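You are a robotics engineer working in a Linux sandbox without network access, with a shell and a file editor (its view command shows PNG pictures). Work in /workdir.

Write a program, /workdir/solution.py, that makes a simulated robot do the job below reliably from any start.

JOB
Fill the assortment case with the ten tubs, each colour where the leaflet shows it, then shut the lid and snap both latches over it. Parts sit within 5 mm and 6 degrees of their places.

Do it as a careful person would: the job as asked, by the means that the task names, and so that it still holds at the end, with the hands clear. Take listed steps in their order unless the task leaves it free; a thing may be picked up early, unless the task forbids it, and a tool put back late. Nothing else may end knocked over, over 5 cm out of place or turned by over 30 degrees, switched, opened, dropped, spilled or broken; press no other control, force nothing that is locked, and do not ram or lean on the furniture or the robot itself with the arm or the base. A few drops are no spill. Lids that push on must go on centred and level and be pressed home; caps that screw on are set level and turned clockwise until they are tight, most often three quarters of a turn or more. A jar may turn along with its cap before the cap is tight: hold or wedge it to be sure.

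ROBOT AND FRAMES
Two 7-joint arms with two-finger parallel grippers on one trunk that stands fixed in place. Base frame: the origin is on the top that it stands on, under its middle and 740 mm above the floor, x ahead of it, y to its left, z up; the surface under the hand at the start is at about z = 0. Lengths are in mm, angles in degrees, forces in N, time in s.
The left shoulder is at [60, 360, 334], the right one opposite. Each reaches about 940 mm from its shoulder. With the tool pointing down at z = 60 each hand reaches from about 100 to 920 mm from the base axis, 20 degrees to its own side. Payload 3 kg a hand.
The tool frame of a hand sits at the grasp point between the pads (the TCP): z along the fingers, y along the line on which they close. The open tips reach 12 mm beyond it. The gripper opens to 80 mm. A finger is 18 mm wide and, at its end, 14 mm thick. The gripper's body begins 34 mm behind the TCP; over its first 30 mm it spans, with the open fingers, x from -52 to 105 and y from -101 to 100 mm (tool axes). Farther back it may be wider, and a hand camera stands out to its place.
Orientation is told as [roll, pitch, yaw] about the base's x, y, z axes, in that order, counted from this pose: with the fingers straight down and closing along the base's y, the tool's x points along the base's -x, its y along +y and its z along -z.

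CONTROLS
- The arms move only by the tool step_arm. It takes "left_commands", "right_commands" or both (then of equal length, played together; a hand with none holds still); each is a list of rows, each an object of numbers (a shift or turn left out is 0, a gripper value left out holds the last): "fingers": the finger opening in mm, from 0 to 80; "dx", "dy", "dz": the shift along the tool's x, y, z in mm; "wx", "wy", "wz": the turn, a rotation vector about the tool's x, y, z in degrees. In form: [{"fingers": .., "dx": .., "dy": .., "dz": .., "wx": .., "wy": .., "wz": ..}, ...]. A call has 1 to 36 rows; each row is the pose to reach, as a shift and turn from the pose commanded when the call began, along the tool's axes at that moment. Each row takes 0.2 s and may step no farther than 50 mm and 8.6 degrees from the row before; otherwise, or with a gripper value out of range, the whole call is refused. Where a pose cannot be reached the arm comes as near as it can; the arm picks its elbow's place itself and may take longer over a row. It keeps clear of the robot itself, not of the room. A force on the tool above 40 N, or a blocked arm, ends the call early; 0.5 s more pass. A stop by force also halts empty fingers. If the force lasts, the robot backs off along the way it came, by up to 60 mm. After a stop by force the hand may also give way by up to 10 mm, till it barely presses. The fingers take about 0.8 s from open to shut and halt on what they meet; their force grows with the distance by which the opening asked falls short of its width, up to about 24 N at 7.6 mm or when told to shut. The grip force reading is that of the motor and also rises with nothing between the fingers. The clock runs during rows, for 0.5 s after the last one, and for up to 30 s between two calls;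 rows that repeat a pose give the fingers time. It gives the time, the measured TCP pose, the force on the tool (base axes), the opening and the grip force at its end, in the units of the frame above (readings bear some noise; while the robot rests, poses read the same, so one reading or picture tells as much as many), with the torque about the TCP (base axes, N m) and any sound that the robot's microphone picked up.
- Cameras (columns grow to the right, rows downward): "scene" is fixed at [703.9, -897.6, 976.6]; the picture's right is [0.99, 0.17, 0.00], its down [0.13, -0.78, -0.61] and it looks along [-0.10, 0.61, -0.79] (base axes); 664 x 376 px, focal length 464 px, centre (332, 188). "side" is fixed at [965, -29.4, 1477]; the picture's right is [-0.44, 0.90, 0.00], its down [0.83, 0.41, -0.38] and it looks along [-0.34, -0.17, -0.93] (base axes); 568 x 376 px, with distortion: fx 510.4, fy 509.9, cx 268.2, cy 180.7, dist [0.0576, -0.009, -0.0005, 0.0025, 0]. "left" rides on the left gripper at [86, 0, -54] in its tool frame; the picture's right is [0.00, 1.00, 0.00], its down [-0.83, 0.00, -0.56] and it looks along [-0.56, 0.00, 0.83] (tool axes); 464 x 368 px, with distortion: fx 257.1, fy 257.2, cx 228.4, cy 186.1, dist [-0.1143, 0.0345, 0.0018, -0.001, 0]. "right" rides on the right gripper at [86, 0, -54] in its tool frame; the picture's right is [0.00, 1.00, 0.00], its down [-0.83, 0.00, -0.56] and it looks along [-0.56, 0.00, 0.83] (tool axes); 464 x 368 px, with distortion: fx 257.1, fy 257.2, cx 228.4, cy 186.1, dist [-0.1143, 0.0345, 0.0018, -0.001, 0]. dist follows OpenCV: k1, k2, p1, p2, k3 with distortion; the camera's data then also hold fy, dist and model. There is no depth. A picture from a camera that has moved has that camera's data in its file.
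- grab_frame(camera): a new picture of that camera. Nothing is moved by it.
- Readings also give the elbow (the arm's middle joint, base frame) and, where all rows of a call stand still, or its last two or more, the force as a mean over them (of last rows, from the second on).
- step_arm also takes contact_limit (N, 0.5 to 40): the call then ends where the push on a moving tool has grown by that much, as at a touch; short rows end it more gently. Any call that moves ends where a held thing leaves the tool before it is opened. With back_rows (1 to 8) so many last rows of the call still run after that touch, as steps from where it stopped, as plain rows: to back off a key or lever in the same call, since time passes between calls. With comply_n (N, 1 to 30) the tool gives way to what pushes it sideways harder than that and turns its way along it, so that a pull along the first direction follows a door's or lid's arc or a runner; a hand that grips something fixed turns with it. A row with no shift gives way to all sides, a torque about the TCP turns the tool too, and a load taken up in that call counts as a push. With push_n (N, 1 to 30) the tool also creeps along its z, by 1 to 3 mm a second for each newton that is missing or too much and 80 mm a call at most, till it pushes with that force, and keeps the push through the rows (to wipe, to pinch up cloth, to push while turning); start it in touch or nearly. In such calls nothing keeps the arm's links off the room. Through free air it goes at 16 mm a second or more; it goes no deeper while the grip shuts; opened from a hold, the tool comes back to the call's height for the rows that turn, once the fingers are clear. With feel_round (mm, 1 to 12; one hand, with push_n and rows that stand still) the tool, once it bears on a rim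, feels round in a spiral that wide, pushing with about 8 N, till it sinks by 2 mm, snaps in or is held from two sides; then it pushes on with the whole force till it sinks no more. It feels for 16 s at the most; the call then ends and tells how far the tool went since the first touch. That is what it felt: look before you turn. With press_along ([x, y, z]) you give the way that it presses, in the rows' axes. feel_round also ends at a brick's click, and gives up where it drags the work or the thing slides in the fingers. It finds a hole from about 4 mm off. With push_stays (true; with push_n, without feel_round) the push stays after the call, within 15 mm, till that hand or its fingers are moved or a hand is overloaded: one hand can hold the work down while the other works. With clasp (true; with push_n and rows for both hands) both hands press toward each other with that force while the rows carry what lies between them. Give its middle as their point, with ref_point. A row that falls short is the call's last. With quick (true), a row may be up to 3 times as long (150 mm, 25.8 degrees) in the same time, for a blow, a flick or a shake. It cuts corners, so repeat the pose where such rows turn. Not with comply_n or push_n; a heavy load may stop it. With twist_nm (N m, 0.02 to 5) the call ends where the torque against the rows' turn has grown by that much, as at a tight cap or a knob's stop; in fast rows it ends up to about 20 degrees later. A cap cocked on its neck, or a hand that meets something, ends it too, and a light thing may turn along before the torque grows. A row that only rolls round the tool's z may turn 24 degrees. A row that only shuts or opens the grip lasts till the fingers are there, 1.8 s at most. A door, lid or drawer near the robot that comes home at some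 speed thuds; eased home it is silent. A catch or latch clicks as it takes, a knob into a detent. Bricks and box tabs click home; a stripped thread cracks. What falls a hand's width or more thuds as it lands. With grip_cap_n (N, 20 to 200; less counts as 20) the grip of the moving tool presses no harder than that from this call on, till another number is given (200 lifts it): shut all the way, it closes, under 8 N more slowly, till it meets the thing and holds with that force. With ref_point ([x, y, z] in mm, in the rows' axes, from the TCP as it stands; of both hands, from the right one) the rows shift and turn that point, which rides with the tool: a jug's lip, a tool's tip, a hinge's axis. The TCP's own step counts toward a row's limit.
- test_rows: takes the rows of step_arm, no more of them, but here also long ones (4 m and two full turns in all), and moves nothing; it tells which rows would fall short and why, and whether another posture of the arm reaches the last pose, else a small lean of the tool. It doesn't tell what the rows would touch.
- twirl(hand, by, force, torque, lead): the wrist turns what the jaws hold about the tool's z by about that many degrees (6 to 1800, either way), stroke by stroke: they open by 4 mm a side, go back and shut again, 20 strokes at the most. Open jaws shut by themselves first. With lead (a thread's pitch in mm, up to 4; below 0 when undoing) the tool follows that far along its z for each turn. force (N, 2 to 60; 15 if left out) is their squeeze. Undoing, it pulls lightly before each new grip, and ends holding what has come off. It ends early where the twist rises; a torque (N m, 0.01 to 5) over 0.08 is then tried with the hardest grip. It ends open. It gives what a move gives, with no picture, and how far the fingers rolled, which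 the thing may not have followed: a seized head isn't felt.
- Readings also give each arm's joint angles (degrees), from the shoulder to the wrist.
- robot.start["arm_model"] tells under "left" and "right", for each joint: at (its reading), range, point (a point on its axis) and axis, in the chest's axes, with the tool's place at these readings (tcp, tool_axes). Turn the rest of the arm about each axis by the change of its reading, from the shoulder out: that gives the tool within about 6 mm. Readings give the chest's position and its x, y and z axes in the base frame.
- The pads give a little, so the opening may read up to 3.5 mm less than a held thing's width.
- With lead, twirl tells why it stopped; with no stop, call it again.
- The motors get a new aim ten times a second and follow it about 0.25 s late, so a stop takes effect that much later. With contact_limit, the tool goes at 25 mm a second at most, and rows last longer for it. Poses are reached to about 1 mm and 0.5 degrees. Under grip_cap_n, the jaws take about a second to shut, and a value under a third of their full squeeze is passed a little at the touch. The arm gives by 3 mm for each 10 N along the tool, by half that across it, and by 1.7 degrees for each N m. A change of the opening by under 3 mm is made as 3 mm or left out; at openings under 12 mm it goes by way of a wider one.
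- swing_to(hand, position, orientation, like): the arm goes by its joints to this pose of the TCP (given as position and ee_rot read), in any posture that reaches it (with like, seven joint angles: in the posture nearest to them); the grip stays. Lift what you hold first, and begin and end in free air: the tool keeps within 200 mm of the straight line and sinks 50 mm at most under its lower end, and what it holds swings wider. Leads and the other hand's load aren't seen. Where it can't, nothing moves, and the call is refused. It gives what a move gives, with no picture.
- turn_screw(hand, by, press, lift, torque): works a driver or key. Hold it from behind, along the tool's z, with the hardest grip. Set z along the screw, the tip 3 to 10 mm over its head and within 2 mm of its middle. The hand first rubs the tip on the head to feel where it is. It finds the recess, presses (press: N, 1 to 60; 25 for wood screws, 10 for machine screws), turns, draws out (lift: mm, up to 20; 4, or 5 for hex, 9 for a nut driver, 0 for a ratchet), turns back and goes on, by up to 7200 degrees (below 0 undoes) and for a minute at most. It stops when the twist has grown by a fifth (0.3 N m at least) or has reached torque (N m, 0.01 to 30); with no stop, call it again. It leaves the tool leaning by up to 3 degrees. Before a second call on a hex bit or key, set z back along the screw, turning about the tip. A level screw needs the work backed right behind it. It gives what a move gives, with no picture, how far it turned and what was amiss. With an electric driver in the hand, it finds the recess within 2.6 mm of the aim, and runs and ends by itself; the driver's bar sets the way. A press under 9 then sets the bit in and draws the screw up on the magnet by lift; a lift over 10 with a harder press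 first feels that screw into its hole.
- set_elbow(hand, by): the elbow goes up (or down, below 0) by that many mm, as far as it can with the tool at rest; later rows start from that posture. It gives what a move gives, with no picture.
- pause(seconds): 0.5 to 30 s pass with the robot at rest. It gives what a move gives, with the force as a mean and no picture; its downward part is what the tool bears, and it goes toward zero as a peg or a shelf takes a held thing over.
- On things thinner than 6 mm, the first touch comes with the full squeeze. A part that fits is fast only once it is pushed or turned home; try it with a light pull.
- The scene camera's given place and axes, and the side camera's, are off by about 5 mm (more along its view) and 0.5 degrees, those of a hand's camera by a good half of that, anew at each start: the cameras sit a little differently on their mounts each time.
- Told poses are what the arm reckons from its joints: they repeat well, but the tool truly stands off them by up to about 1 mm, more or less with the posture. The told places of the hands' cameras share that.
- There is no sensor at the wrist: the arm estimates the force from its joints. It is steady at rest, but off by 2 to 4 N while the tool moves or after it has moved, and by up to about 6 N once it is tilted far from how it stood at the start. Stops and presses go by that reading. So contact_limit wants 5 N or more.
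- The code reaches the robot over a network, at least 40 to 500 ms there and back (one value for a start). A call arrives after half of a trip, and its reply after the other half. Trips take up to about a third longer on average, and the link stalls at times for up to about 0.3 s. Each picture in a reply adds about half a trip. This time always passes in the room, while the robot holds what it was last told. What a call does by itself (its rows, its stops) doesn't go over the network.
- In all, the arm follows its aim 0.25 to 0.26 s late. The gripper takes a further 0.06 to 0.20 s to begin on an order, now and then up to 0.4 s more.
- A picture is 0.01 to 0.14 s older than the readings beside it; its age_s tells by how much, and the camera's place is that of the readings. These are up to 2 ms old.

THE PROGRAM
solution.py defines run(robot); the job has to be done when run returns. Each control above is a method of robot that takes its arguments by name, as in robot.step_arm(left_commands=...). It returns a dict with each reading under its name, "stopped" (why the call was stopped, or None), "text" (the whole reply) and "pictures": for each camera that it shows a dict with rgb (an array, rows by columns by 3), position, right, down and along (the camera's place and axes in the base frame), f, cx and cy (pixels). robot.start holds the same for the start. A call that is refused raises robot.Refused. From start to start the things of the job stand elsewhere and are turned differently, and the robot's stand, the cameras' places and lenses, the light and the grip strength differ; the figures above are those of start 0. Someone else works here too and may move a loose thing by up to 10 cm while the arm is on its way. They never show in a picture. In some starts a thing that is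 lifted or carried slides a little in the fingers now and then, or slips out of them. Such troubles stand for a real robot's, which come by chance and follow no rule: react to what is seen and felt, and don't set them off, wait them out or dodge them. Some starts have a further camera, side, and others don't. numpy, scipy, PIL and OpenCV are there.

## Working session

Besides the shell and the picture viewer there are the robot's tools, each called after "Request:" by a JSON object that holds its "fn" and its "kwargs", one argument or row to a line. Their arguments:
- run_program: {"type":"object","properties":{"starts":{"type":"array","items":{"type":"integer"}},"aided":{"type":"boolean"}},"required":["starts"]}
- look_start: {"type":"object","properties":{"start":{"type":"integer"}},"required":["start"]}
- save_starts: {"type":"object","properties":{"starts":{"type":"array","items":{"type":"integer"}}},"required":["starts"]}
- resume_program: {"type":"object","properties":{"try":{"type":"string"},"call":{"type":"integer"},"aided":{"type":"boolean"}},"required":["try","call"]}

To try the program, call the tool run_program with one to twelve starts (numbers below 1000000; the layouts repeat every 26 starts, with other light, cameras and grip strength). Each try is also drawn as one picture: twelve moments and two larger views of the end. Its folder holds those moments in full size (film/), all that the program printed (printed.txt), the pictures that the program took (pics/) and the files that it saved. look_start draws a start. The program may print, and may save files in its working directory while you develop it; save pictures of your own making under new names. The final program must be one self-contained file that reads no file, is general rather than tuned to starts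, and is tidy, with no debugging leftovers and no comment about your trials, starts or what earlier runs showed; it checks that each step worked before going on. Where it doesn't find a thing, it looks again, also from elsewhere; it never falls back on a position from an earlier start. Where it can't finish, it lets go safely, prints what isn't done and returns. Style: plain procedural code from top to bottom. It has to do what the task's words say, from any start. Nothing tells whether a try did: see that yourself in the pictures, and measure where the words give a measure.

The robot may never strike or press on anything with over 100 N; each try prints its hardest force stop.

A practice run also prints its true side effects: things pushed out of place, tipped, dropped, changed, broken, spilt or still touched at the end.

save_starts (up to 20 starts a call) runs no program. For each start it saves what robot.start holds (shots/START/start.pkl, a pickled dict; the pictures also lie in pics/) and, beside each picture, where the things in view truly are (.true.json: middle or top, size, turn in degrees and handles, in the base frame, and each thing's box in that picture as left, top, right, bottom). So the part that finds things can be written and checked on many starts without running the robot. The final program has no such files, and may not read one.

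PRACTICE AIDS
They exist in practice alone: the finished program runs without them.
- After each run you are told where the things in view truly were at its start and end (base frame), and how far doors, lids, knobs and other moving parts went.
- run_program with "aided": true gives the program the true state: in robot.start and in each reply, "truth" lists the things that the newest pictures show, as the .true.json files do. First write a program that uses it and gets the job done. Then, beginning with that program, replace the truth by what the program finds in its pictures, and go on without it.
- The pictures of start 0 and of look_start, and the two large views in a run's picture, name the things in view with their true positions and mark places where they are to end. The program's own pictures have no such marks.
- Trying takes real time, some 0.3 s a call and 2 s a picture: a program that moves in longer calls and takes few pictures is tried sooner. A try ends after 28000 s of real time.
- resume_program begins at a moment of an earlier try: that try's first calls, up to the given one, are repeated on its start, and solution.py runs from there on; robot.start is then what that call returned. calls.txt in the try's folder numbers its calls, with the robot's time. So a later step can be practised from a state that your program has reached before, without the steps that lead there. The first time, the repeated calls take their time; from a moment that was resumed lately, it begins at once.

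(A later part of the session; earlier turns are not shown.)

```bash
cd /workdir && cat src/c_motion.py | sed -n 1,140p; cat src/z_dev.py | sed -n 1,126p
```

```text
# ---------------------------------------------------------------- the arms

STRAIGHT_WRIST = 5  # with less bend than this the wrist flips over


def other_hand(hand):
    return HANDS[1 - HANDS.index(hand)]


def tool(hand):
    pose = frame(S["now"][hand + "_position"])
    pose[:3, :3] = Rotation.from_euler("xyz", S["now"][hand + "_ee_rot"], degrees=True).as_matrix()
    return pose @ frame(turn=(0, 180, 0))


def joints(hand):
    return np.array(S["now"][hand + "_joint angles"])


def opening(hand):
    return S["now"][hand + "_width"]


def force(hand):
    return np.array(S["now"][hand + "_ft_force"])


def arm(hand, angles):
    """The tool's pose at these joint angles, and a point on each joint's axis with its direction."""
    model = S["robot"].start["arm_model"][hand]
    pose, points, axes = S["chest"], [], []
    for at, point, axis, angle in zip(model["at"], np.array(model["point"]), np.array(model["axis"]), angles):
        points.append(apply(pose, point))
        axes.append(pose[:3, :3] @ axis)
        turn = frame(turn=axis * (angle - at))
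        turn[:3, 3] = point - turn[:3, :3] @ point
        pose = pose @ turn
    end = frame(model["tcp"])
    end[:3, :3] = np.transpose(model["tool_axes"])
    return pose @ end, np.array(points), np.array(axes)


def hand_solids(pose, *widths):
    return apply(pose, HAND + [solid for width in widths for solid in finger_solids(width)])


def arm_solids(hand, angles):
    """The elbow, and the forearm, which bulges toward the robot's middle."""
    _, points, axes = arm(hand, angles)
    solids = []
    for joint, parts in ((3, ELBOW), (5, FOREARM)):
        along, inward = SIDE[hand] * axes[joint - 1:joint + 1]
        pose = frame(points[joint])
        pose[:3, :3] = np.transpose([np.cross(inward, along), inward, along])
        solids.extend(apply(pose, parts))
    return np.array(solids)


def bearing(hand, pose):
    """In which direction from its shoulder the arm has to reach for a pose."""
    x, y, _ = apply(pose, (0, 0, -200)) - S["shoulder"][hand]
    return np.degrees(np.arctan2(y, x))


def solve(hand, angles, goal, margin=1, free=True):
    """The posture that the arm comes to on its way to a pose, or None where it would fall short."""
    low, high = np.transpose(S["robot"].start["arm_model"][hand]["range"]) + [[margin], [-margin]]
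    least_bend = min(35 + margin, angles[3] - 1)  # of the elbow
    for _ in range(16):
        pose, points, axes = arm(hand, angles)
        error = np.r_[(goal[:3, 3] - pose[:3, 3]) / 300, cv2.Rodrigues(goal[:3, :3] @ pose[:3, :3].T)[0][:, 0]]
        if abs(error).max() < 0.005:
            return angles if angles[3] > least_bend else None
        rates = np.vstack([np.cross(axes, pose[:3, 3] - points).T / 300, axes.T]) * free
        for _ in range(2):
            step = np.degrees(rates.T @ np.linalg.solve(rates @ rates.T + 3e-4 * np.eye(6), error))
            rates = rates * ~((angles <= low) & (step < 0) | (angles >= high) & (step > 0))
        angles = np.clip(angles + step * min(1, 30 / (abs(step).max() + 1e-6)), low, high)
    return None


def postures(hand, goal):
    """The clear postures in which the arm reaches a pose with room to spare: elbow up, then swung to either side."""
    outward = SIDE[hand] * bearing(hand, goal)
    roll = wrap(outward - SIDE[hand] * lean_and_yaw(goal)[1] + 45) - 45
    in_range = np.linalg.norm((apply(goal, (0, 0, -200)) - S["shoulder"][hand])[:2]) < 840
    for lift, swivel, fixed in ((30, 0, 2), (30, 0, 7), (38, 60, 1), (38, -60, 1), (58, 70, 1), (58, -70, 1)) if in_range else ():
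        angles = solve(hand, np.array([outward - 0.9 * swivel, lift, swivel, 130, -swivel, 50, roll]), goal, 6, np.arange(7) != fixed)
        if angles is not None and angles[5] > (30 if swivel else 18) and gap(arm_solids(hand, angles), things()) > 14:
            yield angles


def posture(hand, goal):
    return next(postures(hand, goal), None)


def glide(start, goal, step=35, degrees=8, full_turns=0):
    """Poses in even steps from start to goal; with a full turn the wrist goes the other way round."""
    (lean, yaw), (last_lean, last_yaw) = lean_and_yaw(start), lean_and_yaw(goal)
    turn, shift = wrap(last_yaw - yaw) + 360 * full_turns, goal[:3, 3] - start[:3, 3]
    count = int(max(np.linalg.norm(shift) / step, np.hypot(np.linalg.norm(last_lean - lean), 1.05 * turn) / degrees)) + 1
    return [frame(start[:3, 3] + shift * part, lean + (last_lean - lean) * part) @ tool_pose((0, 0, 0), yaw + turn * part)
            for part in np.arange(1, count + 1) / count]


def follow(hand, angles, stations):
    """The legs from each of these poses to the next and the postures on the way, or None where the arm can't follow."""
    legs, chain = [], [angles]
    for start, goal in itertools.pairwise(stations):
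        turn = wrap(lean_and_yaw(goal)[1] - lean_and_yaw(start)[1])
        roll = chain[-1][6] + 45 + SIDE[hand] * (wrap(bearing(hand, goal) - bearing(hand, start)) - turn)
        legs.append(glide(start, goal, full_turns=SIDE[hand] * round(roll / 360) * (abs(turn) > 20)))
        for pose in legs[-1]:
            chain.append(solve(hand, chain[-1], pose))
            if chain[-1] is None or chain[-1][5] < min(angles[5] - 1, STRAIGHT_WRIST + 5):
                return None
    return legs, chain


def rows_for(hand, poses):
    back = inverse(tool(hand))
    return [dict(zip(("dx", "dy", "dz", "wx", "wy", "wz"), map(float, [*(back @ pose)[:3, 3], *turn_of(back @ pose)])))
            for pose in poses]


def ask(control, **arguments):
    """Calls one of the robot's controls. Gives the reply, or None if the call was refused."""
    try:
        reply = getattr(S["robot"], control)(**arguments)
    except S["robot"].Refused:
        return None
    S["now"].update(reply)
    S["heard"] += str(reply.get("heard", ""))
    return reply


def in_reach(hand, poses):
    """Whether the robot itself says that it can go through these poses, clear of its body and its other arm."""


import sys, pickle, time, traceback, copy
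np.set_printoptions(suppress=True, linewidth=200, precision=1)
D = dict(n=0, truth=[], depth=0, states={}, log=open("log.txt", "w"))
def say(*a):
    print(f"{D['n']:4d} {S['now']['clock']:5.0f}s" + " " * D["depth"], *a, file=D["log"], flush=True)
def state():
    return copy.deepcopy({k: v for k, v in S.items() if k not in ("robot", "now", "spots")})
class Proxy:
    def __init__(s, robot): s.r = robot; s.start = robot.start; s.Refused = robot.Refused
    def __getattr__(s, name):
        def call(**k):
            try: r = getattr(s.r, name)(**k)
            except s.r.Refused as e:
                D["n"] += 1; say("REFUSED", name, str(e)[:200]); raise
            D["n"] += 1
            if r.get("truth"): D["truth"] = r["truth"]
            if name == "grab_frame" and k["camera"] in HANDS: D["states"][D["n"]] = dict(S=state(), width=opening(k["camera"]), hand=k["camera"], truth=r.get("truth"), raw={a: b for a, b in r["pictures"][k["camera"]].items() if a != "rgb"})
            if name == "swing_to": say("swing", k["hand"], np.array(k["like"]), "->", np.array(r[k["hand"] + "_joint angles"]))
            if name == "test_rows" and "fall short" in r["text"]: say("VETO", r["text"][:130])
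            if r.get("stopped"): say("STOP", str(r["stopped"])[:75].replace("the force on the tool", "force"))
            if r.get("heard"): say("heard", r["heard"], *([f"{h} w{r[h + '_width']} g{r[h + '_finger_force']} F{r[h + '_ft_force']}" for h in HANDS if h + "_commands" in k]))
            if name == "step_arm" and S["lid"] == 0 and sys._getframe(3).f_code.co_name == "pinch_latch":
                h = "left" if "left_commands" in k else "right"; say("pinch", r[h + "_width"], r[h + "_finger_force"], np.array(r[h + "_ft_force"]) @ S["case"][:3, :3], apply(inverse(S["case"]), r[h + "_position"]))
            if name == "step_arm":
                h = "left" if "left_commands" in k else "right"; row = k[h + "_commands"][-1]
                goal = tool(h) @ frame([row.get(a, 0) for a in ("dx", "dy", "dz")], [row.get(a, 0) for a in ("wx", "wy", "wz")])
                miss = np.linalg.norm(goal[:3, 3] - r[h + "_position"])
                if miss > (13 if S["lid"] == 0 else 6) and not r.get("stopped"): say("SHORT", h, round(miss, 1), np.array(r[h + "_joint angles"]), r["text"][:200].replace("\n", " "))
            return r
        return call
def true_of(name, place):
    c = [t for t in D["truth"] if t["name"] == name]
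    return min(c, key=lambda t: np.linalg.norm(np.subtract(t["centre"], place))) if c else None
def tub_text(colour, pose):
    t = true_of(colour + " tub", pose[:3, 3])
    text = f"{colour} {pose[:3, 3]} tilt{np.degrees(np.arccos(min(pose[2, 2], 1))):.0f}"
    return text + (f" err{pose[:3, 3] - t['centre']} tilt{t['tilt']:.0f}" if t else "")
def case_text():
    t = true_of("assortment case", (0, 0, 0))
    if not t or S["case"] is None: return str(S["case"] is not None and S["case"][:2, 3])
    E = inverse(frame([*t["centre"][:2], 0], (0, 0, t["yaw"])) @ frame((0, 2.7, 0))) @ S["case"]
    return f"case {S['case'][:2, 3]} {heading(S['case']):.1f} err{E[:2, 3]} {heading(E):.1f}"
def hook(name, before=None, after=None):
    f = globals()[name]
    def g(*a, **k):
        if before: say(name, before(*a, **k))
        D["depth"] += 1
        try: r = f(*a, **k)
        finally: D["depth"] -= 1
        text = after(r, *a, **k) if after else None
        if text is not None: say(name, "=", text)
        return r
    globals()[name] = g
_quality = quality
def quality(*a, **k):
    D["q"] = _quality(*a, **k); return D["q"]
def seat_text(r, slot, pics):
    t = true_of(slot["colour"] + " tub", seat_pose(slot)[:3, 3])
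    c = true_of("assortment case", (0, 0, 0))
    true = f"true{apply(inverse(seat_pose(slot)), t['centre'])} z{t['centre'][2]:.0f} tilt{t['tilt']:.0f}" if t else ""
    return f"{r[0]:.1f} {slot['colour']} q{D['q']:.2f} top{apply(inverse(seat_pose(slot)) @ r[1], 22 * UP) - 22 * UP} {true}"
hook("seat_error", None, seat_text)
INJECT = 0
_release_for = release_for
def release_for(hand, slot):
    poses = _release_for(hand, slot)
    if poses and INJECT:
        rng = np.random.default_rng(int(slot["place"][0] + 500 + S["case"][0, 3] // 20) + slot["checks"] + D.get("tries", 0))
        a = rng.uniform(0, 2 * np.pi)
        poses = [shifted(p, INJECT * np.array([np.cos(a), np.sin(a), 0])) for p in poses]
    return poses
DROP = 0
_case_has_moved = case_has_moved
def case_has_moved(pic):
    D.setdefault("rng", np.random.default_rng(int(abs(S["case"][0, 3]) * 100)))
    colour, hand, rng = S["held"]["colour"], S["hand"], D["rng"]
    if DROP and D.get("drops", 0) < 3 and rng.random() < (0.5 if colour in BIG else 0.25):
        D["drops"] = D.get("drops", 0) + 1
        by = np.array([rng.uniform(-20, 20), rng.uniform(-35, 0), 3]); turn = rng.uniform(-15, 15)
        goal = shifted(tool(hand), S["case"][:3, :3] @ by); goal[:3, :3] = frame(turn=(0, 0, turn))[:3, :3] @ goal[:3, :3]
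        say("DROP", colour, by, round(turn))
        if gap(hand_solids(goal, 70), things()) > 2: move(hand, goal)
        set_fingers(hand, S["held"]["width"] + 8); move(hand, shifted(tool(hand), 40 * UP)); set_fingers(hand, 0)
        return True
    return _case_has_moved(pic)
_locate_case = locate_case
def locate_case(hand):
    if S["held"]: D["tries"] = D.get("tries", 0) + 1
    return _locate_case(hand)
def held_text(r, hand, pic):
    t = S["held"] and true_of(S["held"]["colour"] + " tub", pic["tool"][:3, 3])
    return f"{r} w{opening(hand)} est{inverse(S['held']['grip'])[:3, 3]} true{apply(inverse(pic['tool']), t['centre'])}" if t else str(r)
hook("check_hold", None, held_text)
hook("survey", None, lambda r: f"{r} {case_text()} eye {[np.r_[e[:3, 3], turn_of(e)] for e in S['eye'].values()]} missing {missing_colours()} spots {len(S['spots'])}")
hook("move_tub", lambda p: tub_text(p["tub"]["colour"], p["tub"]["pose"]) + (f" {p['hand']} cost{p['cost']:.0f} w{p['width']:.0f} at{p['grip'][:3, 3]} -> {p['slot']['place'] if p['slot'] else 'spot'}" if "grip" in p else f" slide {p['hand']} to {apply(inverse(S['case']), p['slide'][-1][:3, 3])} {lean_and_yaw(inverse(S['case']) @ p['slide'][-1])}" if "hand" in p else " study"))
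hook("find_again", None, lambda r, pic, tub: f"GONE q{D['q']:.2f}" if r is None else f"q{D['q']:.2f} moved{np.array(apart(r, tub['pose']))} " + tub_text(tub["colour"], r))
hook("take", None, lambda r, p: f"{r} w{opening(p['hand'])}")
hook("locate_case", None, lambda r, *a: f"{bool(r)} q{D['q']:.2f} {case_text()}")
hook("feel", None, lambda r, h, *a: f"left {r:.1f} F{force(h)}" + (f" low{held_solid(tool(h))[:, 2].min():.0f}" if S["held"] else ""))
hook("case_has_moved", None, lambda r, *a: r or None)
hook("find_held", None, lambda r, pic, colour, grip: f"m{r[1]:.0f} slid{(inverse(pic['tool']) @ r[0])[:3, 3] - inverse(grip)[:3, 3]} {apart(r[0], pic['tool'] @ inverse(grip))[1]:.0f}deg" if r[1] < 230 or max(apart(r[0], pic['tool'] @ inverse(grip))) > 3.5 else None)
hook("put_in", None, lambda r, *a: r)
hook("check_seat", None, lambda r, h, slot, pics: slot["filled"])
hook("wipe", lambda h, poses, *a: f"from {apply(inverse(S['case']), tool(h)[:3, 3])} to {apply(inverse(S['case']), poses[-1][:3, 3])} rows {len(poses)}", lambda r, h, *a: f"at {apply(inverse(S['case']), tool(h)[:3, 3])} F{force(h) @ S['case'][:3, :3]} tips{apply(tool(h), TIPS)[:, 2].min():.1f}")
hook("level_with_rim", None, lambda r, h: f"{r} {h} {apply(tool(h), TIPS)[:, 2].min():.1f}")
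hook("press_home", None, lambda r, *a: r)
hook("study", lambda t: tub_text(t["colour"], t["pose"]))
hook("set_down", lambda *a: "")
hook("search_near", lambda p: p, lambda r, p: f"missing {missing_colours()} " + (tub_text(S["tubs"][-1]["colour"], S["tubs"][-1]["pose"]) if S["tubs"] else ""))
hook("search", None, lambda r: f"missing {missing_colours()}")
hook("sweep", lambda *a: a)
hook("travel", None, lambda r, h, goal, *a, **k: None if r else f"FAILED {h} {goal[:3, 3]} at {tool(h)[:3, 3]} {joints(h)}")
hook("all_seated", None, lambda r: r)
hook("lid_height", None, lambda r, *a: f"{r:.1f}")
hook("shut_lid", None, lambda r: r)
hook("pinch_latch", None, lambda r, h, *a: f"{r} {h}")
hook("snap_latch", None, lambda r, x: r)
_run = run
def run(robot):
    try: _run(Proxy(robot))
    except Exception:
        traceback.print_exc(file=D["log"]); print("CRASH", traceback.format_exc()[-300:])
    D["log"].flush()
    pickle.dump(dict(states=D["states"], end=state(), spots=S["spots"]), open("states.pkl", "wb"))
```

```bash
cd /workdir && python3 - <<'EOF'
L=[l.split() for l in open('runs/058_start328/calls.txt')]
p=0;out=[]
for l in L:
    t=float(l[1]); out.append(f"{l[0]}:{l[3][:4]}{t-p:.1f}" if l[3]!='test_rows' else '.'); p=t
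print(' '.join(out))
EOF
ls runs/058_start328/pics | head -5; ls runs/058_start328/pics | wc -l
```

```text
1:step1.2 2:step1.6 . 4:step4.8 . 6:step2.6 7:grab0.1 . 9:step1.8 10:grab0.2 . 12:step1.8 13:grab0.2 . 15:step2.1 16:grab0.1 . 18:step4.6 19:step1.1 . 21:step3.7 22:step1.0 23:grab0.2 . 25:step1.8 26:grab0.2 . 28:step2.0 29:grab0.2 . 31:step5.4 32:grab0.1 . 34:step5.5 35:grab0.1 . 37:step3.2 38:grab0.1 . 40:step3.2 41:grab0.1 . 43:step6.0 44:step1.1 . 46:step3.8 47:step1.1 48:grab0.1 . 50:step3.3 51:grab0.1 . 53:step3.3 54:grab0.2 . 56:step7.8 57:step1.4 58:grab0.1 . 60:step6.2 61:step1.0 62:grab0.2 63:step1.8 64:step2.9 65:step1.9 66:step2.6 67:grab0.2 . 69:step1.7 70:step3.3 71:step1.7 . 73:step3.0 . 75:step1.6 76:grab0.2 77:step1.2 78:step3.4 79:step1.2 80:step2.1 81:grab0.1 . 83:step3.2 84:grab0.3 . 86:step5.6 87:step1.3 88:step3.2 89:step2.1 . 91:step4.9 92:grab0.1 93:step2.1 94:step2.8 95:step1.4 96:step2.7 97:grab0.1 . 99:step2.4 . 101:step1.4 102:grab0.1 103:step1.3 104:step2.9 105:step1.2 106:step2.0 107:grab0.1 . 109:step3.5 110:grab0.2 . 112:step3.0 113:step3.2 114:step1.3 115:step2.5 116:step2.0 117:grab0.2 . 119:step1.8 120:grab0.1 . 122:step5.8 123:step1.2 124:grab0.2 125:step1.8 126:step3.0 127:step1.4 128:step2.7 129:grab0.1 . 131:step1.7 132:step2.4 133:step1.7 . 135:step3.2 . 137:step1.5 138:grab0.1 139:step1.3 140:step3.0 141:step1.3 142:step2.0 143:grab0.2 . 145:step3.4 146:grab0.1 . 148:step5.6 149:step3.1 150:step2.1 151:grab0.1 . 153:step2.3 154:grab0.2 . 156:step5.4 157:grab0.2 158:step1.8 159:step2.8 160:step1.8 161:step2.6 162:grab0.2 . 164:step1.4 165:step4.2 166:step1.5 . 168:step3.1 . 170:step1.5 171:grab0.1 172:step1.2 173:step2.9 174:step1.4 175:step2.0 176:grab0.2 . 178:step3.2 179:grab0.2 . 181:step5.7 182:step3.2 183:step2.1 . 185:step2.2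 186:swin6.5 . 188:step2.2 189:grab0.1 190:step2.0 191:step3.1 192:step1.9 193:step2.7 194:grab0.1 . 196:step3.0 . 198:step1.4 199:grab0.2 200:step1.2 201:step3.0 202:step1.3 203:step2.0 204:grab0.2 . 206:step1.6 207:grab0.2 . 209:step5.6 210:step3.2 211:step2.1 . 213:step5.9 214:grab0.1 215:step2.0 216:step3.0 217:step1.7 218:step2.7 219:grab0.1 . 221:step3.1 . 223:step1.4 224:grab0.1 . 226:step1.3 227:step5.6 228:step1.3 229:grab0.2 230:step1.2 231:step2.8 232:step1.4 233:step2.1 234:grab0.1 . 236:step3.5 237:grab0.1 . 239:step5.7 240:step1.0 241:step3.4 242:step2.1 . 244:step1.3 245:step7.6 246:step1.0 . 248:step5.4 249:step1.0 250:grab0.2 . 252:step7.6 253:grab0.2 254:step1.9 255:step2.8 256:step2.0 257:step2.6 258:grab0.2 . 260:step3.2 . 262:step1.3 263:step1.6 264:step1.2 265:grab0.2 266:step1.2 267:step2.9 268:step1.2 269:step2.0 270:grab0.2 . 272:step1.9 273:grab0.2 . 275:step2.1 276:step3.2 277:step2.1 . 279:step3.1 280:grab0.1 281:step1.8 282:step2.9 283:step1.4 284:step2.6 285:grab0.2 . 287:step3.1 . 289:step1.3 290:step1.6 291:step1.3 292:grab0.1 293:step1.2 294:step2.8 295:step1.3 296:step2.0 297:grab0.1 . 299:step1.7 300:grab0.2 . 302:step1.8 303:step1.2 304:step3.4 305:step2.0 . 307:step6.0 . 309:step4.4 310:grab0.1 . 312:step3.0 313:swin4.5 . 315:step2.2 316:grab0.2 317:step1.8 318:step2.9 319:step1.7 320:step2.7 321:grab0.1 . 323:step1.4 324:step3.1 325:step1.4 . 327:step1.9 . 329:step1.2 330:step1.6 331:step1.3 332:grab0.1 333:step1.2 334:step2.8 335:step1.3 336:step2.0 337:grab0.1 . 339:step1.9 340:step1.0 341:grab0.2 . 343:step5.8 344:step3.3 345:step2.1 . 347:step1.4 348:step3.9 349:step1.6 350:grab0.1 351:step2.0 352:step2.9 353:step1.4 354:step2.6 355:grab0.2 . 357:step1.6 358:step3.7 359:step1.6 . 361:step1.3 362:step1.6 363:step1.3 364:grab0.1 365:step1.2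 366:step2.9 367:step1.4 368:step2.0 369:grab0.2 . 371:step1.9 372:step1.0 373:grab0.1 . 375:step7.0 376:step1.2 377:step3.2 378:step2.1 . 380:step2.0 381:grab0.2 . 383:step3.7 384:grab0.1 . 386:step3.5 387:grab0.1 . 389:step1.7 390:grab0.2 . 392:step3.4 393:step3.4 394:step7.9 395:step4.2 396:step1.6 397:step1.1 398:step3.0 399:step1.2 400:step1.4 . 402:step3.4 403:grab0.1 . 405:step3.2 406:step3.2 407:step2.9 408:step1.4 409:step1.5 410:step1.4 411:step1.5 412:step1.4 413:step2.0 414:step2.5 . 416:step5.5 417:step1.0 . 419:step7.8 420:step1.5 421:grab0.1 . 423:step7.9 424:step1.0 425:step3.2 426:step2.9 427:step1.4 428:step1.4 429:step1.5 430:step1.6 431:step1.7 432:step2.4 . 434:step5.6 435:step1.1
000_left.json
000_left.png
000_right.json
000_right.png
000_scene.json
164
```

```bash
cd /workdir; cat > solution.py <<'EOF'
def run(robot):
    s = robot.start
    print(s.get("stopped"), s["left_position"], s["right_position"], s["left_ft_force"], s["right_ft_force"])
EOF
```

```text
(no output)
```

Request:
{"fn": "resume_program", "kwargs": {
  "try": "058_start328",
  "call": 116
}}

```text
start 328: the program ran to its end; ended at 193 s after 0 calls; force stops 1, the hardest at 58 N; side effects: none; picture: runs/059_start328/film.png
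truly, at the start (base frame, mm): assortment case middle [459.0, -211.0, 26.0], turned 168.0 degrees; red tub middle [558.0, -370.0, 22.0], turned -99.0 degrees; yellow tub middle [459.0, -645.0, 22.0], turned -110.0 degrees; yellow tub middle [518.0, 122.0, 34.0], turned 90.0 degrees; green tub middle [518.0, -428.0, 34.0], turned 90.0 degrees; white tub middle [393.0, 119.0, 34.0], turned 44.0 degrees; orange tub middle [439.0, -465.0, 34.0], turned -84.0 degrees; blue tub middle [526.0, -545.0, 34.0], turned 148.0 degrees; green tub middle [522.0, -44.0, 34.0], turned -110.0 degrees; blue tub middle [412.0, -3.0, 34.0], turned 90.0 degrees; red tub middle [518.0, 50.0, 34.0], turned 90.0 degrees; case lid middle [441.0, -293.0, 113.0], turned to 108.0 degrees (shut 0.0, open 108.0); left case latch middle [549.0, -153.0, 35.0], turned to 65.0 degrees (shut 0.0, open 65.0); left tub board middle [470.0, -500.0, 6.0], turned 90.0 degrees; right case latch middle [402.0, -121.0, 35.0], turned to 65.0 degrees (shut 0.0, open 65.0); right tub board middle [470.0, 50.0, 6.0], turned 90.0 degrees
truly, at the end (base frame, mm): assortment case middle [459.0, -210.0, 26.0], turned 168.0 degrees; red tub middle [558.0, -370.0, 22.0], turned -99.0 degrees; yellow tub middle [459.0, -645.0, 22.0], turned -110.0 degrees; yellow tub middle [518.0, 122.0, 34.0], turned 90.0 degrees; green tub middle [518.0, -428.0, 34.0], turned 90.0 degrees; white tub middle [386.0, -168.0, 28.0], turned -12.0 degrees; orange tub middle [533.0, -259.0, 28.0], turned -13.0 degrees; blue tub middle [526.0, -545.0, 34.0], turned 148.0 degrees; green tub middle [522.0, -44.0, 34.0], turned -110.0 degrees; blue tub middle [412.0, -3.0, 34.0], turned 90.0 degrees; red tub middle [518.0, 50.0, 34.0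], turned 90.0 degrees; right case latch middle [402.0, -121.0, 35.0], turned to 65.0 degrees (shut 0.0, open 65.0); case lid middle [441.0, -293.0, 113.0], turned to 108.0 degrees (shut 0.0, open 108.0); left case latch middle [549.0, -153.0, 35.0], turned to 65.0 degrees (shut 0.0, open 65.0); right tub board middle [470.0, 50.0, 6.0], turned 90.0 degrees; assortment leaflet middle [183.0, 58.0, 133.0], turned 92.0 degrees
truly, parts that move: case lid turns from 0 (shut) to 108 (open) degrees: 108 at the start, 108 to 108 on the way, 108 at the end; left case latch turns from 0 (shut) to 65 (open) degrees: 65 at the start, 65 to 65 on the way, 65 at the end; right case latch turns from 0 (shut) to 65 (open) degrees: 65 at the start, 65 to 65 on the way, 65 at the end
None [430.1, 629.2, 350.7] [386.9, -167.2, 143.5] [0.2, -1.3, -0.5] [0.4, -0.8, -1.0]
```

Request:
{"fn": "resume_program", "kwargs": {
  "try": "058_start328",
  "call": 114
}}

```text
start 328: the program ran to its end; ended at 188 s after 0 calls; force stops 0; side effects: tub white0 is still touched; picture: runs/060_start328/film.png
truly, at the start (base frame, mm): assortment case middle [459.0, -211.0, 26.0], turned 168.0 degrees; red tub middle [558.0, -370.0, 22.0], turned -99.0 degrees; yellow tub middle [459.0, -645.0, 22.0], turned -110.0 degrees; yellow tub middle [518.0, 122.0, 34.0], turned 90.0 degrees; green tub middle [518.0, -428.0, 34.0], turned 90.0 degrees; white tub middle [393.0, 119.0, 34.0], turned 44.0 degrees; orange tub middle [439.0, -465.0, 34.0], turned -84.0 degrees; blue tub middle [526.0, -545.0, 34.0], turned 148.0 degrees; green tub middle [522.0, -44.0, 34.0], turned -110.0 degrees; blue tub middle [412.0, -3.0, 34.0], turned 90.0 degrees; red tub middle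 [518.0, 50.0, 34.0], turned 90.0 degrees; case lid middle [441.0, -293.0, 113.0], turned to 108.0 degrees (shut 0.0, open 108.0); left case latch middle [549.0, -153.0, 35.0], turned to 65.0 degrees (shut 0.0, open 65.0); left tub board middle [470.0, -500.0, 6.0], turned 90.0 degrees; right case latch middle [402.0, -121.0, 35.0], turned to 65.0 degrees (shut 0.0, open 65.0); right tub board middle [470.0, 50.0, 6.0], turned 90.0 degrees
truly, at the end (base frame, mm): assortment case middle [459.0, -211.0, 26.0], turned 168.0 degrees; red tub middle [558.0, -370.0, 22.0], turned -99.0 degrees; yellow tub middle [459.0, -645.0, 22.0], turned -110.0 degrees; yellow tub middle [518.0, 122.0, 34.0], turned 90.0 degrees; green tub middle [518.0, -428.0, 34.0], turned 90.0 degrees; white tub middle [384.0, -170.0, 30.0], turned -13.0 degrees; orange tub middle [533.0, -259.0, 28.0], turned -13.0 degrees; blue tub middle [526.0, -545.0, 34.0], turned 148.0 degrees; green tub middle [522.0, -44.0, 34.0], turned -110.0 degrees; blue tub middle [412.0, -3.0, 34.0], turned 90.0 degrees; red tub middle [518.0, 50.0, 34.0], turned 90.0 degrees; right case latch middle [402.0, -121.0, 35.0], turned to 65.0 degrees (shut 0.0, open 65.0); case lid middle [441.0, -293.0, 113.0], turned to 108.0 degrees (shut 0.0, open 108.0); left case latch middle [549.0, -153.0, 35.0], turned to 65.0 degrees (shut 0.0, open 65.0); right tub board middle [470.0, 50.0, 6.0], turned 90.0 degrees; assortment leaflet middle [183.0, 58.0, 133.0], turned 92.0 degrees
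truly, parts that move: case lid turns from 0 (shut) to 108 (open) degrees: 108 at the start, 108 to 108 on the way, 108 at the end; left case latch turns from 0 (shut) to 65 (open) degrees: 65 at the start, 65 to 65 on the way, 65 at the end; right case latch turns from 0 (shut) to 65 (open) degrees: 65 at the start, 65 to 65 on the way, 65 at the end
None [430.1, 629.3, 350.7] [384.9, -171.0, 65.3] [1.1, -1.3, 0.3] [1.4, 0.4, 3.9]
```

```bash
cd /workdir && sed -n 140,250p src/c_motion.py
```

```text
    """Whether the robot itself says that it can go through these poses, clear of its body and its other arm."""
    rows, turn = rows_for(hand, poses[::-(len(poses) // 36 + 1)][::-1]), np.zeros(3)
    for row in rows:  # a turn has to count on past half a circle
        short = np.array([row["wx"], row["wy"], row["wz"]])
        turn = min(short, short * (1 - 360 / (np.linalg.norm(short) + 1e-6)), key=lambda way: np.linalg.norm(way - turn))
        row["wx"], row["wy"], row["wz"] = turn.tolist()
    reply = ask("test_rows", **{hand + "_commands": rows})
    return reply is not None and "fall short" not in reply["text"]


def play(hand, poses, widths=None, **options):
    """Moves a hand through poses. True if it got to the last one."""
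    for first in range(0, len(poses), 35):
        part = poses[first:first + 35]
        rows = rows_for(hand, part)
        if widths is not None:
            for row, width in zip(rows, np.broadcast_to(widths, len(poses))[first:]):
                row["fingers"] = float(width)
        reply = ask("step_arm", **{hand + "_commands": rows + rows[-1:]}, **options)
        if reply is None or reply["stopped"] or max(apart(tool(hand), part[-1])) > 6:
            return False
    return True


def move(hand, goal, step=25):
    return play(hand, glide(tool(hand), goal, step))


def feel(hand, goal, limit=8, step=4):
    """Moves slowly toward a pose and stops at a touch. Gives the distance that was left."""
    play(hand, glide(tool(hand), goal, step, 2), contact_limit=limit)
    return apart(tool(hand), goal)[0]


def wipe(hand, poses):
    """Goes through poses while the fingertips bear down evenly on what they touch."""
    move(hand, shifted(tool(hand), -1.5 * UP), 0.8)
    poses = [shifted(pose, UP * (tool(hand)[2, 3] - pose[2, 3])) for pose in poses]
    play(hand, poses, push_n=9, press_along=(-UP @ tool(hand)[:3, :3]).tolist())


def set_fingers(hand, width):
    ask("step_arm", **{hand + "_commands": [dict(fingers=float(width))] * 2})


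def route(hand, goal, width=None, onward=()):
    """The legs of the lowest clear way to a pose (up, across, down) after which the arm can go onward, or None."""
    here, other = tool(hand), other_hand(hand)
    around = [TABLE_TOP, *things(), *hand_solids(tool(other), opening(other)), *arm_solids(other, joints(other))]
    body = list(hand_solids(np.eye(4), opening(hand), opening(hand) if width is None else width))
    if S["held"] and hand == S["hand"]:
        body.append(held_solid(np.eye(4)))

    def room(start, end):
        return gap([apply(pose, body) for pose in [start] + glide(start, end, 20, 5)], around)

    for height in (0, 150, 190, 230, 270, 320, 380):
        start, end = raised(here, height), raised(goal, height)
        if any(room(low, high) < min(room(low, low) - 1.5, 10) or room(high, high) < 16 for low, high in ((here, start), (goal, end))):
            continue
        legs, chain = follow(hand, joints(hand), [here, start, end, goal, *onward]) or (None, None)
        if not legs or min(room(*step) for step in itertools.pairwise([start] + legs[1])) < 16:
            continue
        arms = [arm_solids(hand, angles) for angles in chain]
        if gap(arms, around) > min(gap(arms[0], around) - 1, 8) and in_reach(hand, [*itertools.chain(*legs)]):
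            return legs[:3]
    return None


def go_along(hand, legs, width=None):
    return legs is not None and all(max(apart(tool(hand), leg[-1])) < 1.5 or play(hand, leg, width) for leg in legs)


def swing(hand, pose, angles):
    turn = Rotation.from_matrix((pose @ frame(turn=(0, 180, 0)))[:3, :3]).as_euler("xyz", degrees=True)
    return ask("swing_to", hand=hand, position=pose[:3, 3].tolist(), orientation=turn.tolist(), like=[*map(float, angles)])


def swing_over(hand, goal, onward):
    """Brings the arm high over a pose by its joints, in a posture from which it can go down to it and onward."""
    high, here = raised(goal, 360), tool(hand)
    ways = (follow(hand, angles, [*onward[::-1], goal, high]) for angles in postures(hand, [goal, *onward][-1]))
    for _, chain in filter(None, ways):
        if gap([arm_solids(hand, angles) for angles in chain], things()) < 8:
            continue
        for place in (high[:3, 3], (max(here[0, 3], 480), here[1, 3], 360), (500, -300 * SIDE[hand], 380)):
            if go_along(hand, route(hand, tool_pose(place, lean_and_yaw(tool(hand))[1]))) and swing(hand, high, chain[-1]):
                return True
    return False


def travel(hand, goal, width=None, onward=()):
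    """Takes a hand to a pose through free air. True if it got there."""
    if joints(hand)[5] < STRAIGHT_WRIST:
        move(hand, raised(tool(hand), 360))
        swing(hand, tool_pose((500, -300 * SIDE[hand], 380), 0), (0, 0, 0, 120, 0, 60, 0))
    legs = route(hand, goal, width, onward)
    if legs is None and swing_over(hand, goal, onward):
        legs = route(hand, goal, width, onward)
    return go_along(hand, legs, width)


def park(hand):
    goal = tool_pose((430, 630, 350), 0) if hand == "left" else tool_pose((430, -700, 350), 0)
    return apart(tool(hand), goal)[0] < 10 or travel(hand, goal)


def take_turn(hand):
    """Clears the way for a hand. False if the other one can't make room."""
    S["hand"] = hand
    return park(other_hand(hand)) or park(hand) and park(other_hand(hand))
```

```bash
cd /workdir && cat > solution.py <<'EOF'
def run(robot):
    s = robot.start
    print(s.get("stopped"), s["right_position"], s["right_ee_rot"], s["right_ft_force"])
    print(s["text"][:900])
EOF
grep -h -A3 -E "^ *[0-9]+ +[0-9]+s +wipe from" runs/05*_start*/log.txt runs/04*_start*/log.txt | grep -E "wipe|STOP|level" | cut -c1-170 | head -90
```

```text
 111   180s    wipe from [ 79.9 -24.2  65.4] to [ 80.9 -31.3  65.4] rows 16
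 113   185s    wipe = at [ 80.7 -30.5  63.7] F[-1.   1.5  8.2] tips50.1
 113   185s    level_with_rim = True right 50.1
 174   300s    wipe from [ 80.4 -19.4  65.5] to [ 82.6 -27.9  65.5] rows 16
 176   305s    wipe = at [ 82.1 -27.7  63.6] F[-2.2 -1.1  9.4] tips49.9
 176   305s    level_with_rim = True right 49.9
 292   422s  wipe from [-18.3 -26.3  62.3] to [-20.5 -28.   62.2] rows 11
 294   424s   STOP stopped in row 9 (right hand): force passed its limit at 40
 294   426s  wipe = at [-19.5 -17.5  62.1] F[0.2 0.1 1.1] tips50.0
  12   122s  wipe from [-42.2  18.7  69.1] to [-82.1  31.1  69.1] rows 25
  13   128s  wipe = at [-82.2  30.7  64.7] F[-1.3 -0.3  3.6] tips50.0 clock: 127.9
  14   222s   wipe from [ 82.  -24.7  65.6] to [ 82.5 -30.6  65.6] rows 18
  15   227s   wipe = at [ 81.4 -30.4  64. ] F[-3.1  2.6  5.8] tips50.4
 127   211s  wipe from [-60.3 -14.   68.7] to [-81.1  32.   68.7] rows 23
 128   216s  wipe = at [-82.   31.5  64.7] F[-1.4 -1.   4.8] tips50.0
  84   145s    wipe from [-75.5  28.8  63.2] to [-79.8  28.4  63.2] rows 18
  85   150s    wipe = at [-79.2  28.9  63.1] F[0.8 6.3 9.6] tips49.5
 200   349s    wipe from [-19.8 -23.6  64.3] to [-20.5 -30.1  64.3] rows 18
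 201   354s    wipe = at [-21.7 -27.3  64.3] F[0.3 4.7 6.7] tips50.7
  92   129s    wipe from [-76.7  31.3  63.8] to [-80.2  29.4  63.8] rows 18
  93   134s    wipe = at [-80.   29.7  63.6] F[-1.   3.1 10.1] tips50.0
 152   214s    wipe from [-98.1 -28.8  63.8] to [-101.6  -25.3   63.8] rows 18
 153   218s    wipe = at [-100.1  -27.1   63.4] F[2.2 0.7 9.3] tips49.8
 147   250s  wipe from [-79.7  -5.9  69.5] to [-81.3  30.9  69.5] rows 18
 148   255s  wipe = at [-81.6  31.   65.2] F[-0.2 -0.5  3.7] tips50.5
 162   278s  wipe from [-81.3  11.6  68.3] to [-81.7  31.1  68.3] rows 14
 163   281s  wipe = at [-81.5  29.3  66.6] F[ 3.  -1.8  9.8] tips51.9
 189   320s   wipe from [-82.1  21.3  66.7] to [-82.   28.3  66.7] rows 18
 190   320s    STOP stopped in row 5 (right hand): force passed its limit at 40
 190   322s   wipe = at [-82.1  20.8  66.7] F[-0.4 -0.5 -1. ] tips53.0
 198   331s   wipe from [-81.7  22.4  66.7] to [-82.1  29.4  66.7] rows 18
 199   335s   wipe = at [-81.2  28.3  63.5] F[2.1 0.6 9. ] tips49.9
 179   335s    wipe from [ 81.6 -21.4  63.7] to [ 82.3 -26.   63.7] rows 18
 180   340s    wipe = at [ 82.1 -25.   63.6] F[-3.9  3.  10.7] tips50.0
  85   141s  wipe from [-43.   13.5  69.5] to [-82.5  30.5  69.5] rows 24
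  86   147s  wipe = at [-81.   30.3  68.8] F[ 1.4 -1.4  7.3] tips54.0
 112   184s   wipe from [-76.8  26.7  67.3] to [-80.9  27.9  67.3] rows 18
 113   189s   wipe = at [-80.4  28.4  64.3] F[1.6 1.2 6.1] tips50.7
 143   243s  wipe from [62.  28.4 69.9] to [61.8 -5.2 69.9] rows 35
 144   251s  wipe = at [63.1 -5.3 69.7] F[ 3.  -1.9  6.3] tips54.7
 157   282s  wipe from [61.  -0.2 69.9] to [60.9 -5.1 69.9] rows 17
 158   286s  wipe = at [61.5 -4.6 69.8] F[ 1.6 -0.4  8.6] tips54.8
 171   316s  wipe from [63.1 -6.4 69.8] to [63.  -5.4 69.8] rows 13
 172   320s  wipe = at [62.3 -4.6 70. ] F[-0.3 -0.5  9.1] tips55.0
 197   374s  wipe from [62.7 -8.3 69.9] to [62.7 -5.8 69.9] rows 12
 198   378s  wipe = at [63.9 -5.  69.7] F[-0.8 -1.5  8.9] tips54.7
 106   154s  wipe from [-75.5  -3.3  69.7] to [-81.8  30.1  69.7] rows 17
 107   158s  wipe = at [-81.6  29.5  67.3] F[ 0.7 -3.6  8.2] tips52.6
 133   193s   wipe from [-80.9  20.9  67.4] to [-81.6  27.9  67.4] rows 18
 134   197s   wipe = at [-80.6  27.2  64.5] F[1.2 1.8 9. ] tips50.9
 165   239s    wipe from [ 83.  -22.9  64.8] to [ 82.6 -27.4  64.8] rows 18
 166   243s    wipe = at [ 82.2 -27.7  64.6] F[-2.1  2.   9.8] tips51.0
  79   123s    wipe from [-77.2  26.3  64.4] to [-81.7  29.1  64.4] rows 18
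  80   123s     STOP stopped in row 7 (right hand): force passed its limit at 40
  80   125s    wipe = at [-77.6  28.4  64.3] F[-0.5  1.4  1.4] tips50.7
 119   193s  wipe from [53.6 11.7 77.8] to [55.1 -3.4 77.8] rows 22
 120   193s   STOP stopped in row 3 (right hand): force passed its limit at 40
 120   194s  wipe = at [53.7 11.4 77.7] F[-1.1  0.2  0.3] tips63.0
 135   227s  wipe from [52.3 12.5 77.6] to [53.9 -2.8 77.6] rows 22
 136   232s  wipe = at [54.2 -2.5 77.6] F[ 0.3 -1.1  8.7] tips62.9
  89   170s  wipe from [-16.2   4.4  69.3] to [-16.1  -5.1  69.3] rows 22
  90   175s  wipe = at [-16.2  -6.4  69.2] F[-2.2  1.8  9.6] tips54.2
 103   212s  wipe from [-14.4  -3.9  69.3] to [-14.3  -4.8  69.3] rows 14
 104   216s  wipe = at [-15.   -5.9  69.1] F[-3.3  1.3  9.4] tips54.1
 190   383s  wipe from [-73.3  21.5  69.3] to [-73.4  -5.1  69.3] rows 31
 191   390s  wipe = at [-72.7  -5.7  69.3] F[-0.4  1.2  7.9] tips54.3
 204   422s  wipe from [-74.8   0.1  69.3] to [-66.   -5.2  69.3] rows 22
 205   427s  wipe = at [-65.8  -5.6  69.1] F[-0.1  2.   9.7] tips54.1
 336   691s    wipe from [-77.1  23.5  64. ] to [-80.2  26.7  64. ] rows 18
 337   696s    wipe = at [-78.5  25.7  63.9] F[2.  0.9 8.9] tips50.3
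 401   799s    wipe from [-98.  -23.1  64.1] to [-101.9  -24.8   64.1] rows 18
 402   804s    wipe = at [-100.4  -24.3   63.7] F[ 0.8  6.9 11.2] tips50.0
  61   333s    wipe from [ 76.8 -25.8  64. ] to [ 80.  -27.5  64. ] rows 16
  63   338s    wipe = at [ 79.5 -26.8  63.7] F[-1.6 -3.5  9.4] tips50.1
  84   147s    wipe from [-85.5  28.8  64. ] to [-82.2  28.4  64. ] rows 16
  86   153s    wipe = at [-83.6  27.5  64. ] F[-2.9  1.1  7.5] tips50.4
 120   207s    wipe from [ 84.  -21.8  64.1] to [ 82.5 -26.1  64.1] rows 16
 122   213s    wipe = at [ 82.1 -26.1  63.7] F[-1.   2.6  9.7] tips50.1
 343   604s  wipe from [ -8.5 -24.1  76.5] to [  9.5 -23.7  76. ] rows 10
 345   609s  wipe = at [  7.8 -24.2  76. ] F[-3.3 -0.2 11.2] tips63.9
  82   118s    wipe from [-76.4  30.7  63.9] to [-79.3  28.6  63.9] rows 16
  84   123s    wipe = at [-79.7  29.7  64. ] F[0.1 6.1 9.8] tips50.4
 229   326s  wipe from [-100.6  -32.5   77.1] to [-110.1  -32.6   70.2] rows 6
 231   329s  wipe = at [-108.6  -32.7   75.3] F[1.6 3.1 7.5] tips63.3
 260   372s  wipe from [-104.   -27.7   76.5] to [-113.   -26.9   73.9] rows 6
 262   375s  wipe = at [-112.2  -26.8   74.7] F[2.7 2.1 6.7] tips62.6
 624  1074s  wipe from [-105.7  -21.9   75.5] to [-76.3 -21.1  73.8] rows 14
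 626  1079s  wipe = at [-77.  -20.9  74.2] F[-2.4  3.9  8.3] tips62.1
 701  1198s  wipe from [-70.6 -21.8  74.4] to [-89.1 -21.5  75.9] rows 9
 703  1201s  wipe = at [-87.7 -21.8  75.8] F[1.8 5.  9.8] tips63.6
```

Request:
{"fn": "resume_program", "kwargs": {
  "try": "058_start328",
  "call": 115
}}

```text
start 328: the program ran to its end; ended at 191 s after 0 calls; force stops 1, the hardest at 58 N; side effects: tub white0 is still touched; picture: runs/061_start328/film.png
truly, at the start (base frame, mm): assortment case middle [459.0, -211.0, 26.0], turned 168.0 degrees; red tub middle [558.0, -370.0, 22.0], turned -99.0 degrees; yellow tub middle [459.0, -645.0, 22.0], turned -110.0 degrees; yellow tub middle [518.0, 122.0, 34.0], turned 90.0 degrees; green tub middle [518.0, -428.0, 34.0], turned 90.0 degrees; white tub middle [393.0, 119.0, 34.0], turned 44.0 degrees; orange tub middle [439.0, -465.0, 34.0], turned -84.0 degrees; blue tub middle [526.0, -545.0, 34.0], turned 148.0 degrees; green tub middle [522.0, -44.0, 34.0], turned -110.0 degrees; blue tub middle [412.0, -3.0, 34.0], turned 90.0 degrees; red tub middle [518.0, 50.0, 34.0], turned 90.0 degrees; case lid middle [441.0, -293.0, 113.0], turned to 108.0 degrees (shut 0.0, open 108.0); left case latch middle [549.0, -153.0, 35.0], turned to 65.0 degrees (shut 0.0, open 65.0); left tub board middle [470.0, -500.0, 6.0], turned 90.0 degrees; right case latch middle [402.0, -121.0, 35.0], turned to 65.0 degrees (shut 0.0, open 65.0); right tub board middle [470.0, 50.0, 6.0], turned 90.0 degrees
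truly, at the end (base frame, mm): assortment case middle [459.0, -210.0, 26.0], turned 168.0 degrees; red tub middle [558.0, -370.0, 22.0], turned -99.0 degrees; yellow tub middle [459.0, -645.0, 22.0], turned -110.0 degrees; yellow tub middle [518.0, 122.0, 34.0], turned 90.0 degrees; green tub middle [518.0, -428.0, 34.0], turned 90.0 degrees; white tub middle [386.0, -168.0, 28.0], turned -12.0 degrees; orange tub middle [533.0, -259.0, 28.0], turned -13.0 degrees; blue tub middle [526.0, -545.0, 34.0], turned 148.0 degrees; green tub middle [522.0, -44.0, 34.0], turned -110.0 degrees; blue tub middle [412.0, -3.0, 34.0], turned 90.0 degrees; red tub middle [518.0, 50.0, 34.0], turned 90.0 degrees; right case latch middle [402.0, -121.0, 35.0], turned to 65.0 degrees (shut 0.0, open 65.0); case lid middle [441.0, -293.0, 113.0], turned to 108.0 degrees (shut 0.0, open 108.0); left case latch middle [549.0, -153.0, 35.0], turned to 65.0 degrees (shut 0.0, open 65.0); right tub board middle [470.0, 50.0, 6.0], turned 90.0 degrees; assortment leaflet middle [183.0, 58.0, 133.0], turned 92.0 degrees
truly, parts that move: case lid turns from 0 (shut) to 108 (open) degrees: 108 at the start, 108 to 108 on the way, 108 at the end; left case latch turns from 0 (shut) to 65 (open) degrees: 65 at the start, 65 to 65 on the way, 65 at the end; right case latch turns from 0 (shut) to 65 (open) degrees: 65 at the start, 65 to 65 on the way, 65 at the end
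stopped in row 10 (right hand): the force on the tool passed its limit at 58 N (the readings are from after the stop); the commanded pose is now the measured one [386.7, -166.2, 63.9] [-0.1, -12.1, -102.1] [0.9, -0.5, 0.4]
clock: 190.7
left_position: [430.2, 629.3, 350.7]
left_ee_rot: [0.1, -0.1, 0.0]
left_ft_force: [0.4, -0.9, -0.4]
left_torque: [0.23, 0.17, 0.07]
left_width: 79.9
left_finger_force: 0.1
left_joint angles: [-30.4, -16.4, -5.3, 133.7, -1.7, 62.5, -34.7]
left_elbow: [47.1, 360.9, 660.0]
right_position: [386.7, -166.2, 63.9]
right_ee_rot: [-0.1, -12.1, -102.1]
right_ft_force: [0.9, -0.5, 0.4]
right_torque: [0.15, 0.04, 0.08]
right_width: 0.0
right_finger_force: 0.1
right_joint angles: [-70.3, -34.1, 115.2, 150.3, 46.3, 34.5, 105.2]
right_elbow: [60.9, -141.0, 576.2]
right joints allow a turn about the tool's z of: [20.0, -350.0]
chest position: [-0.1, -0.0, 333.9]
chest axes: [[1.0, 0.0, -0.0001], [0.0, 1.0, 0.0], [0.0001, 0.0, 1.0]]
stops so far: 1, the hardest at 58 N
stopped in row 10 (right hand): the force on the tool passed its limit at 58 N (the readings are from after the stop); the c
```

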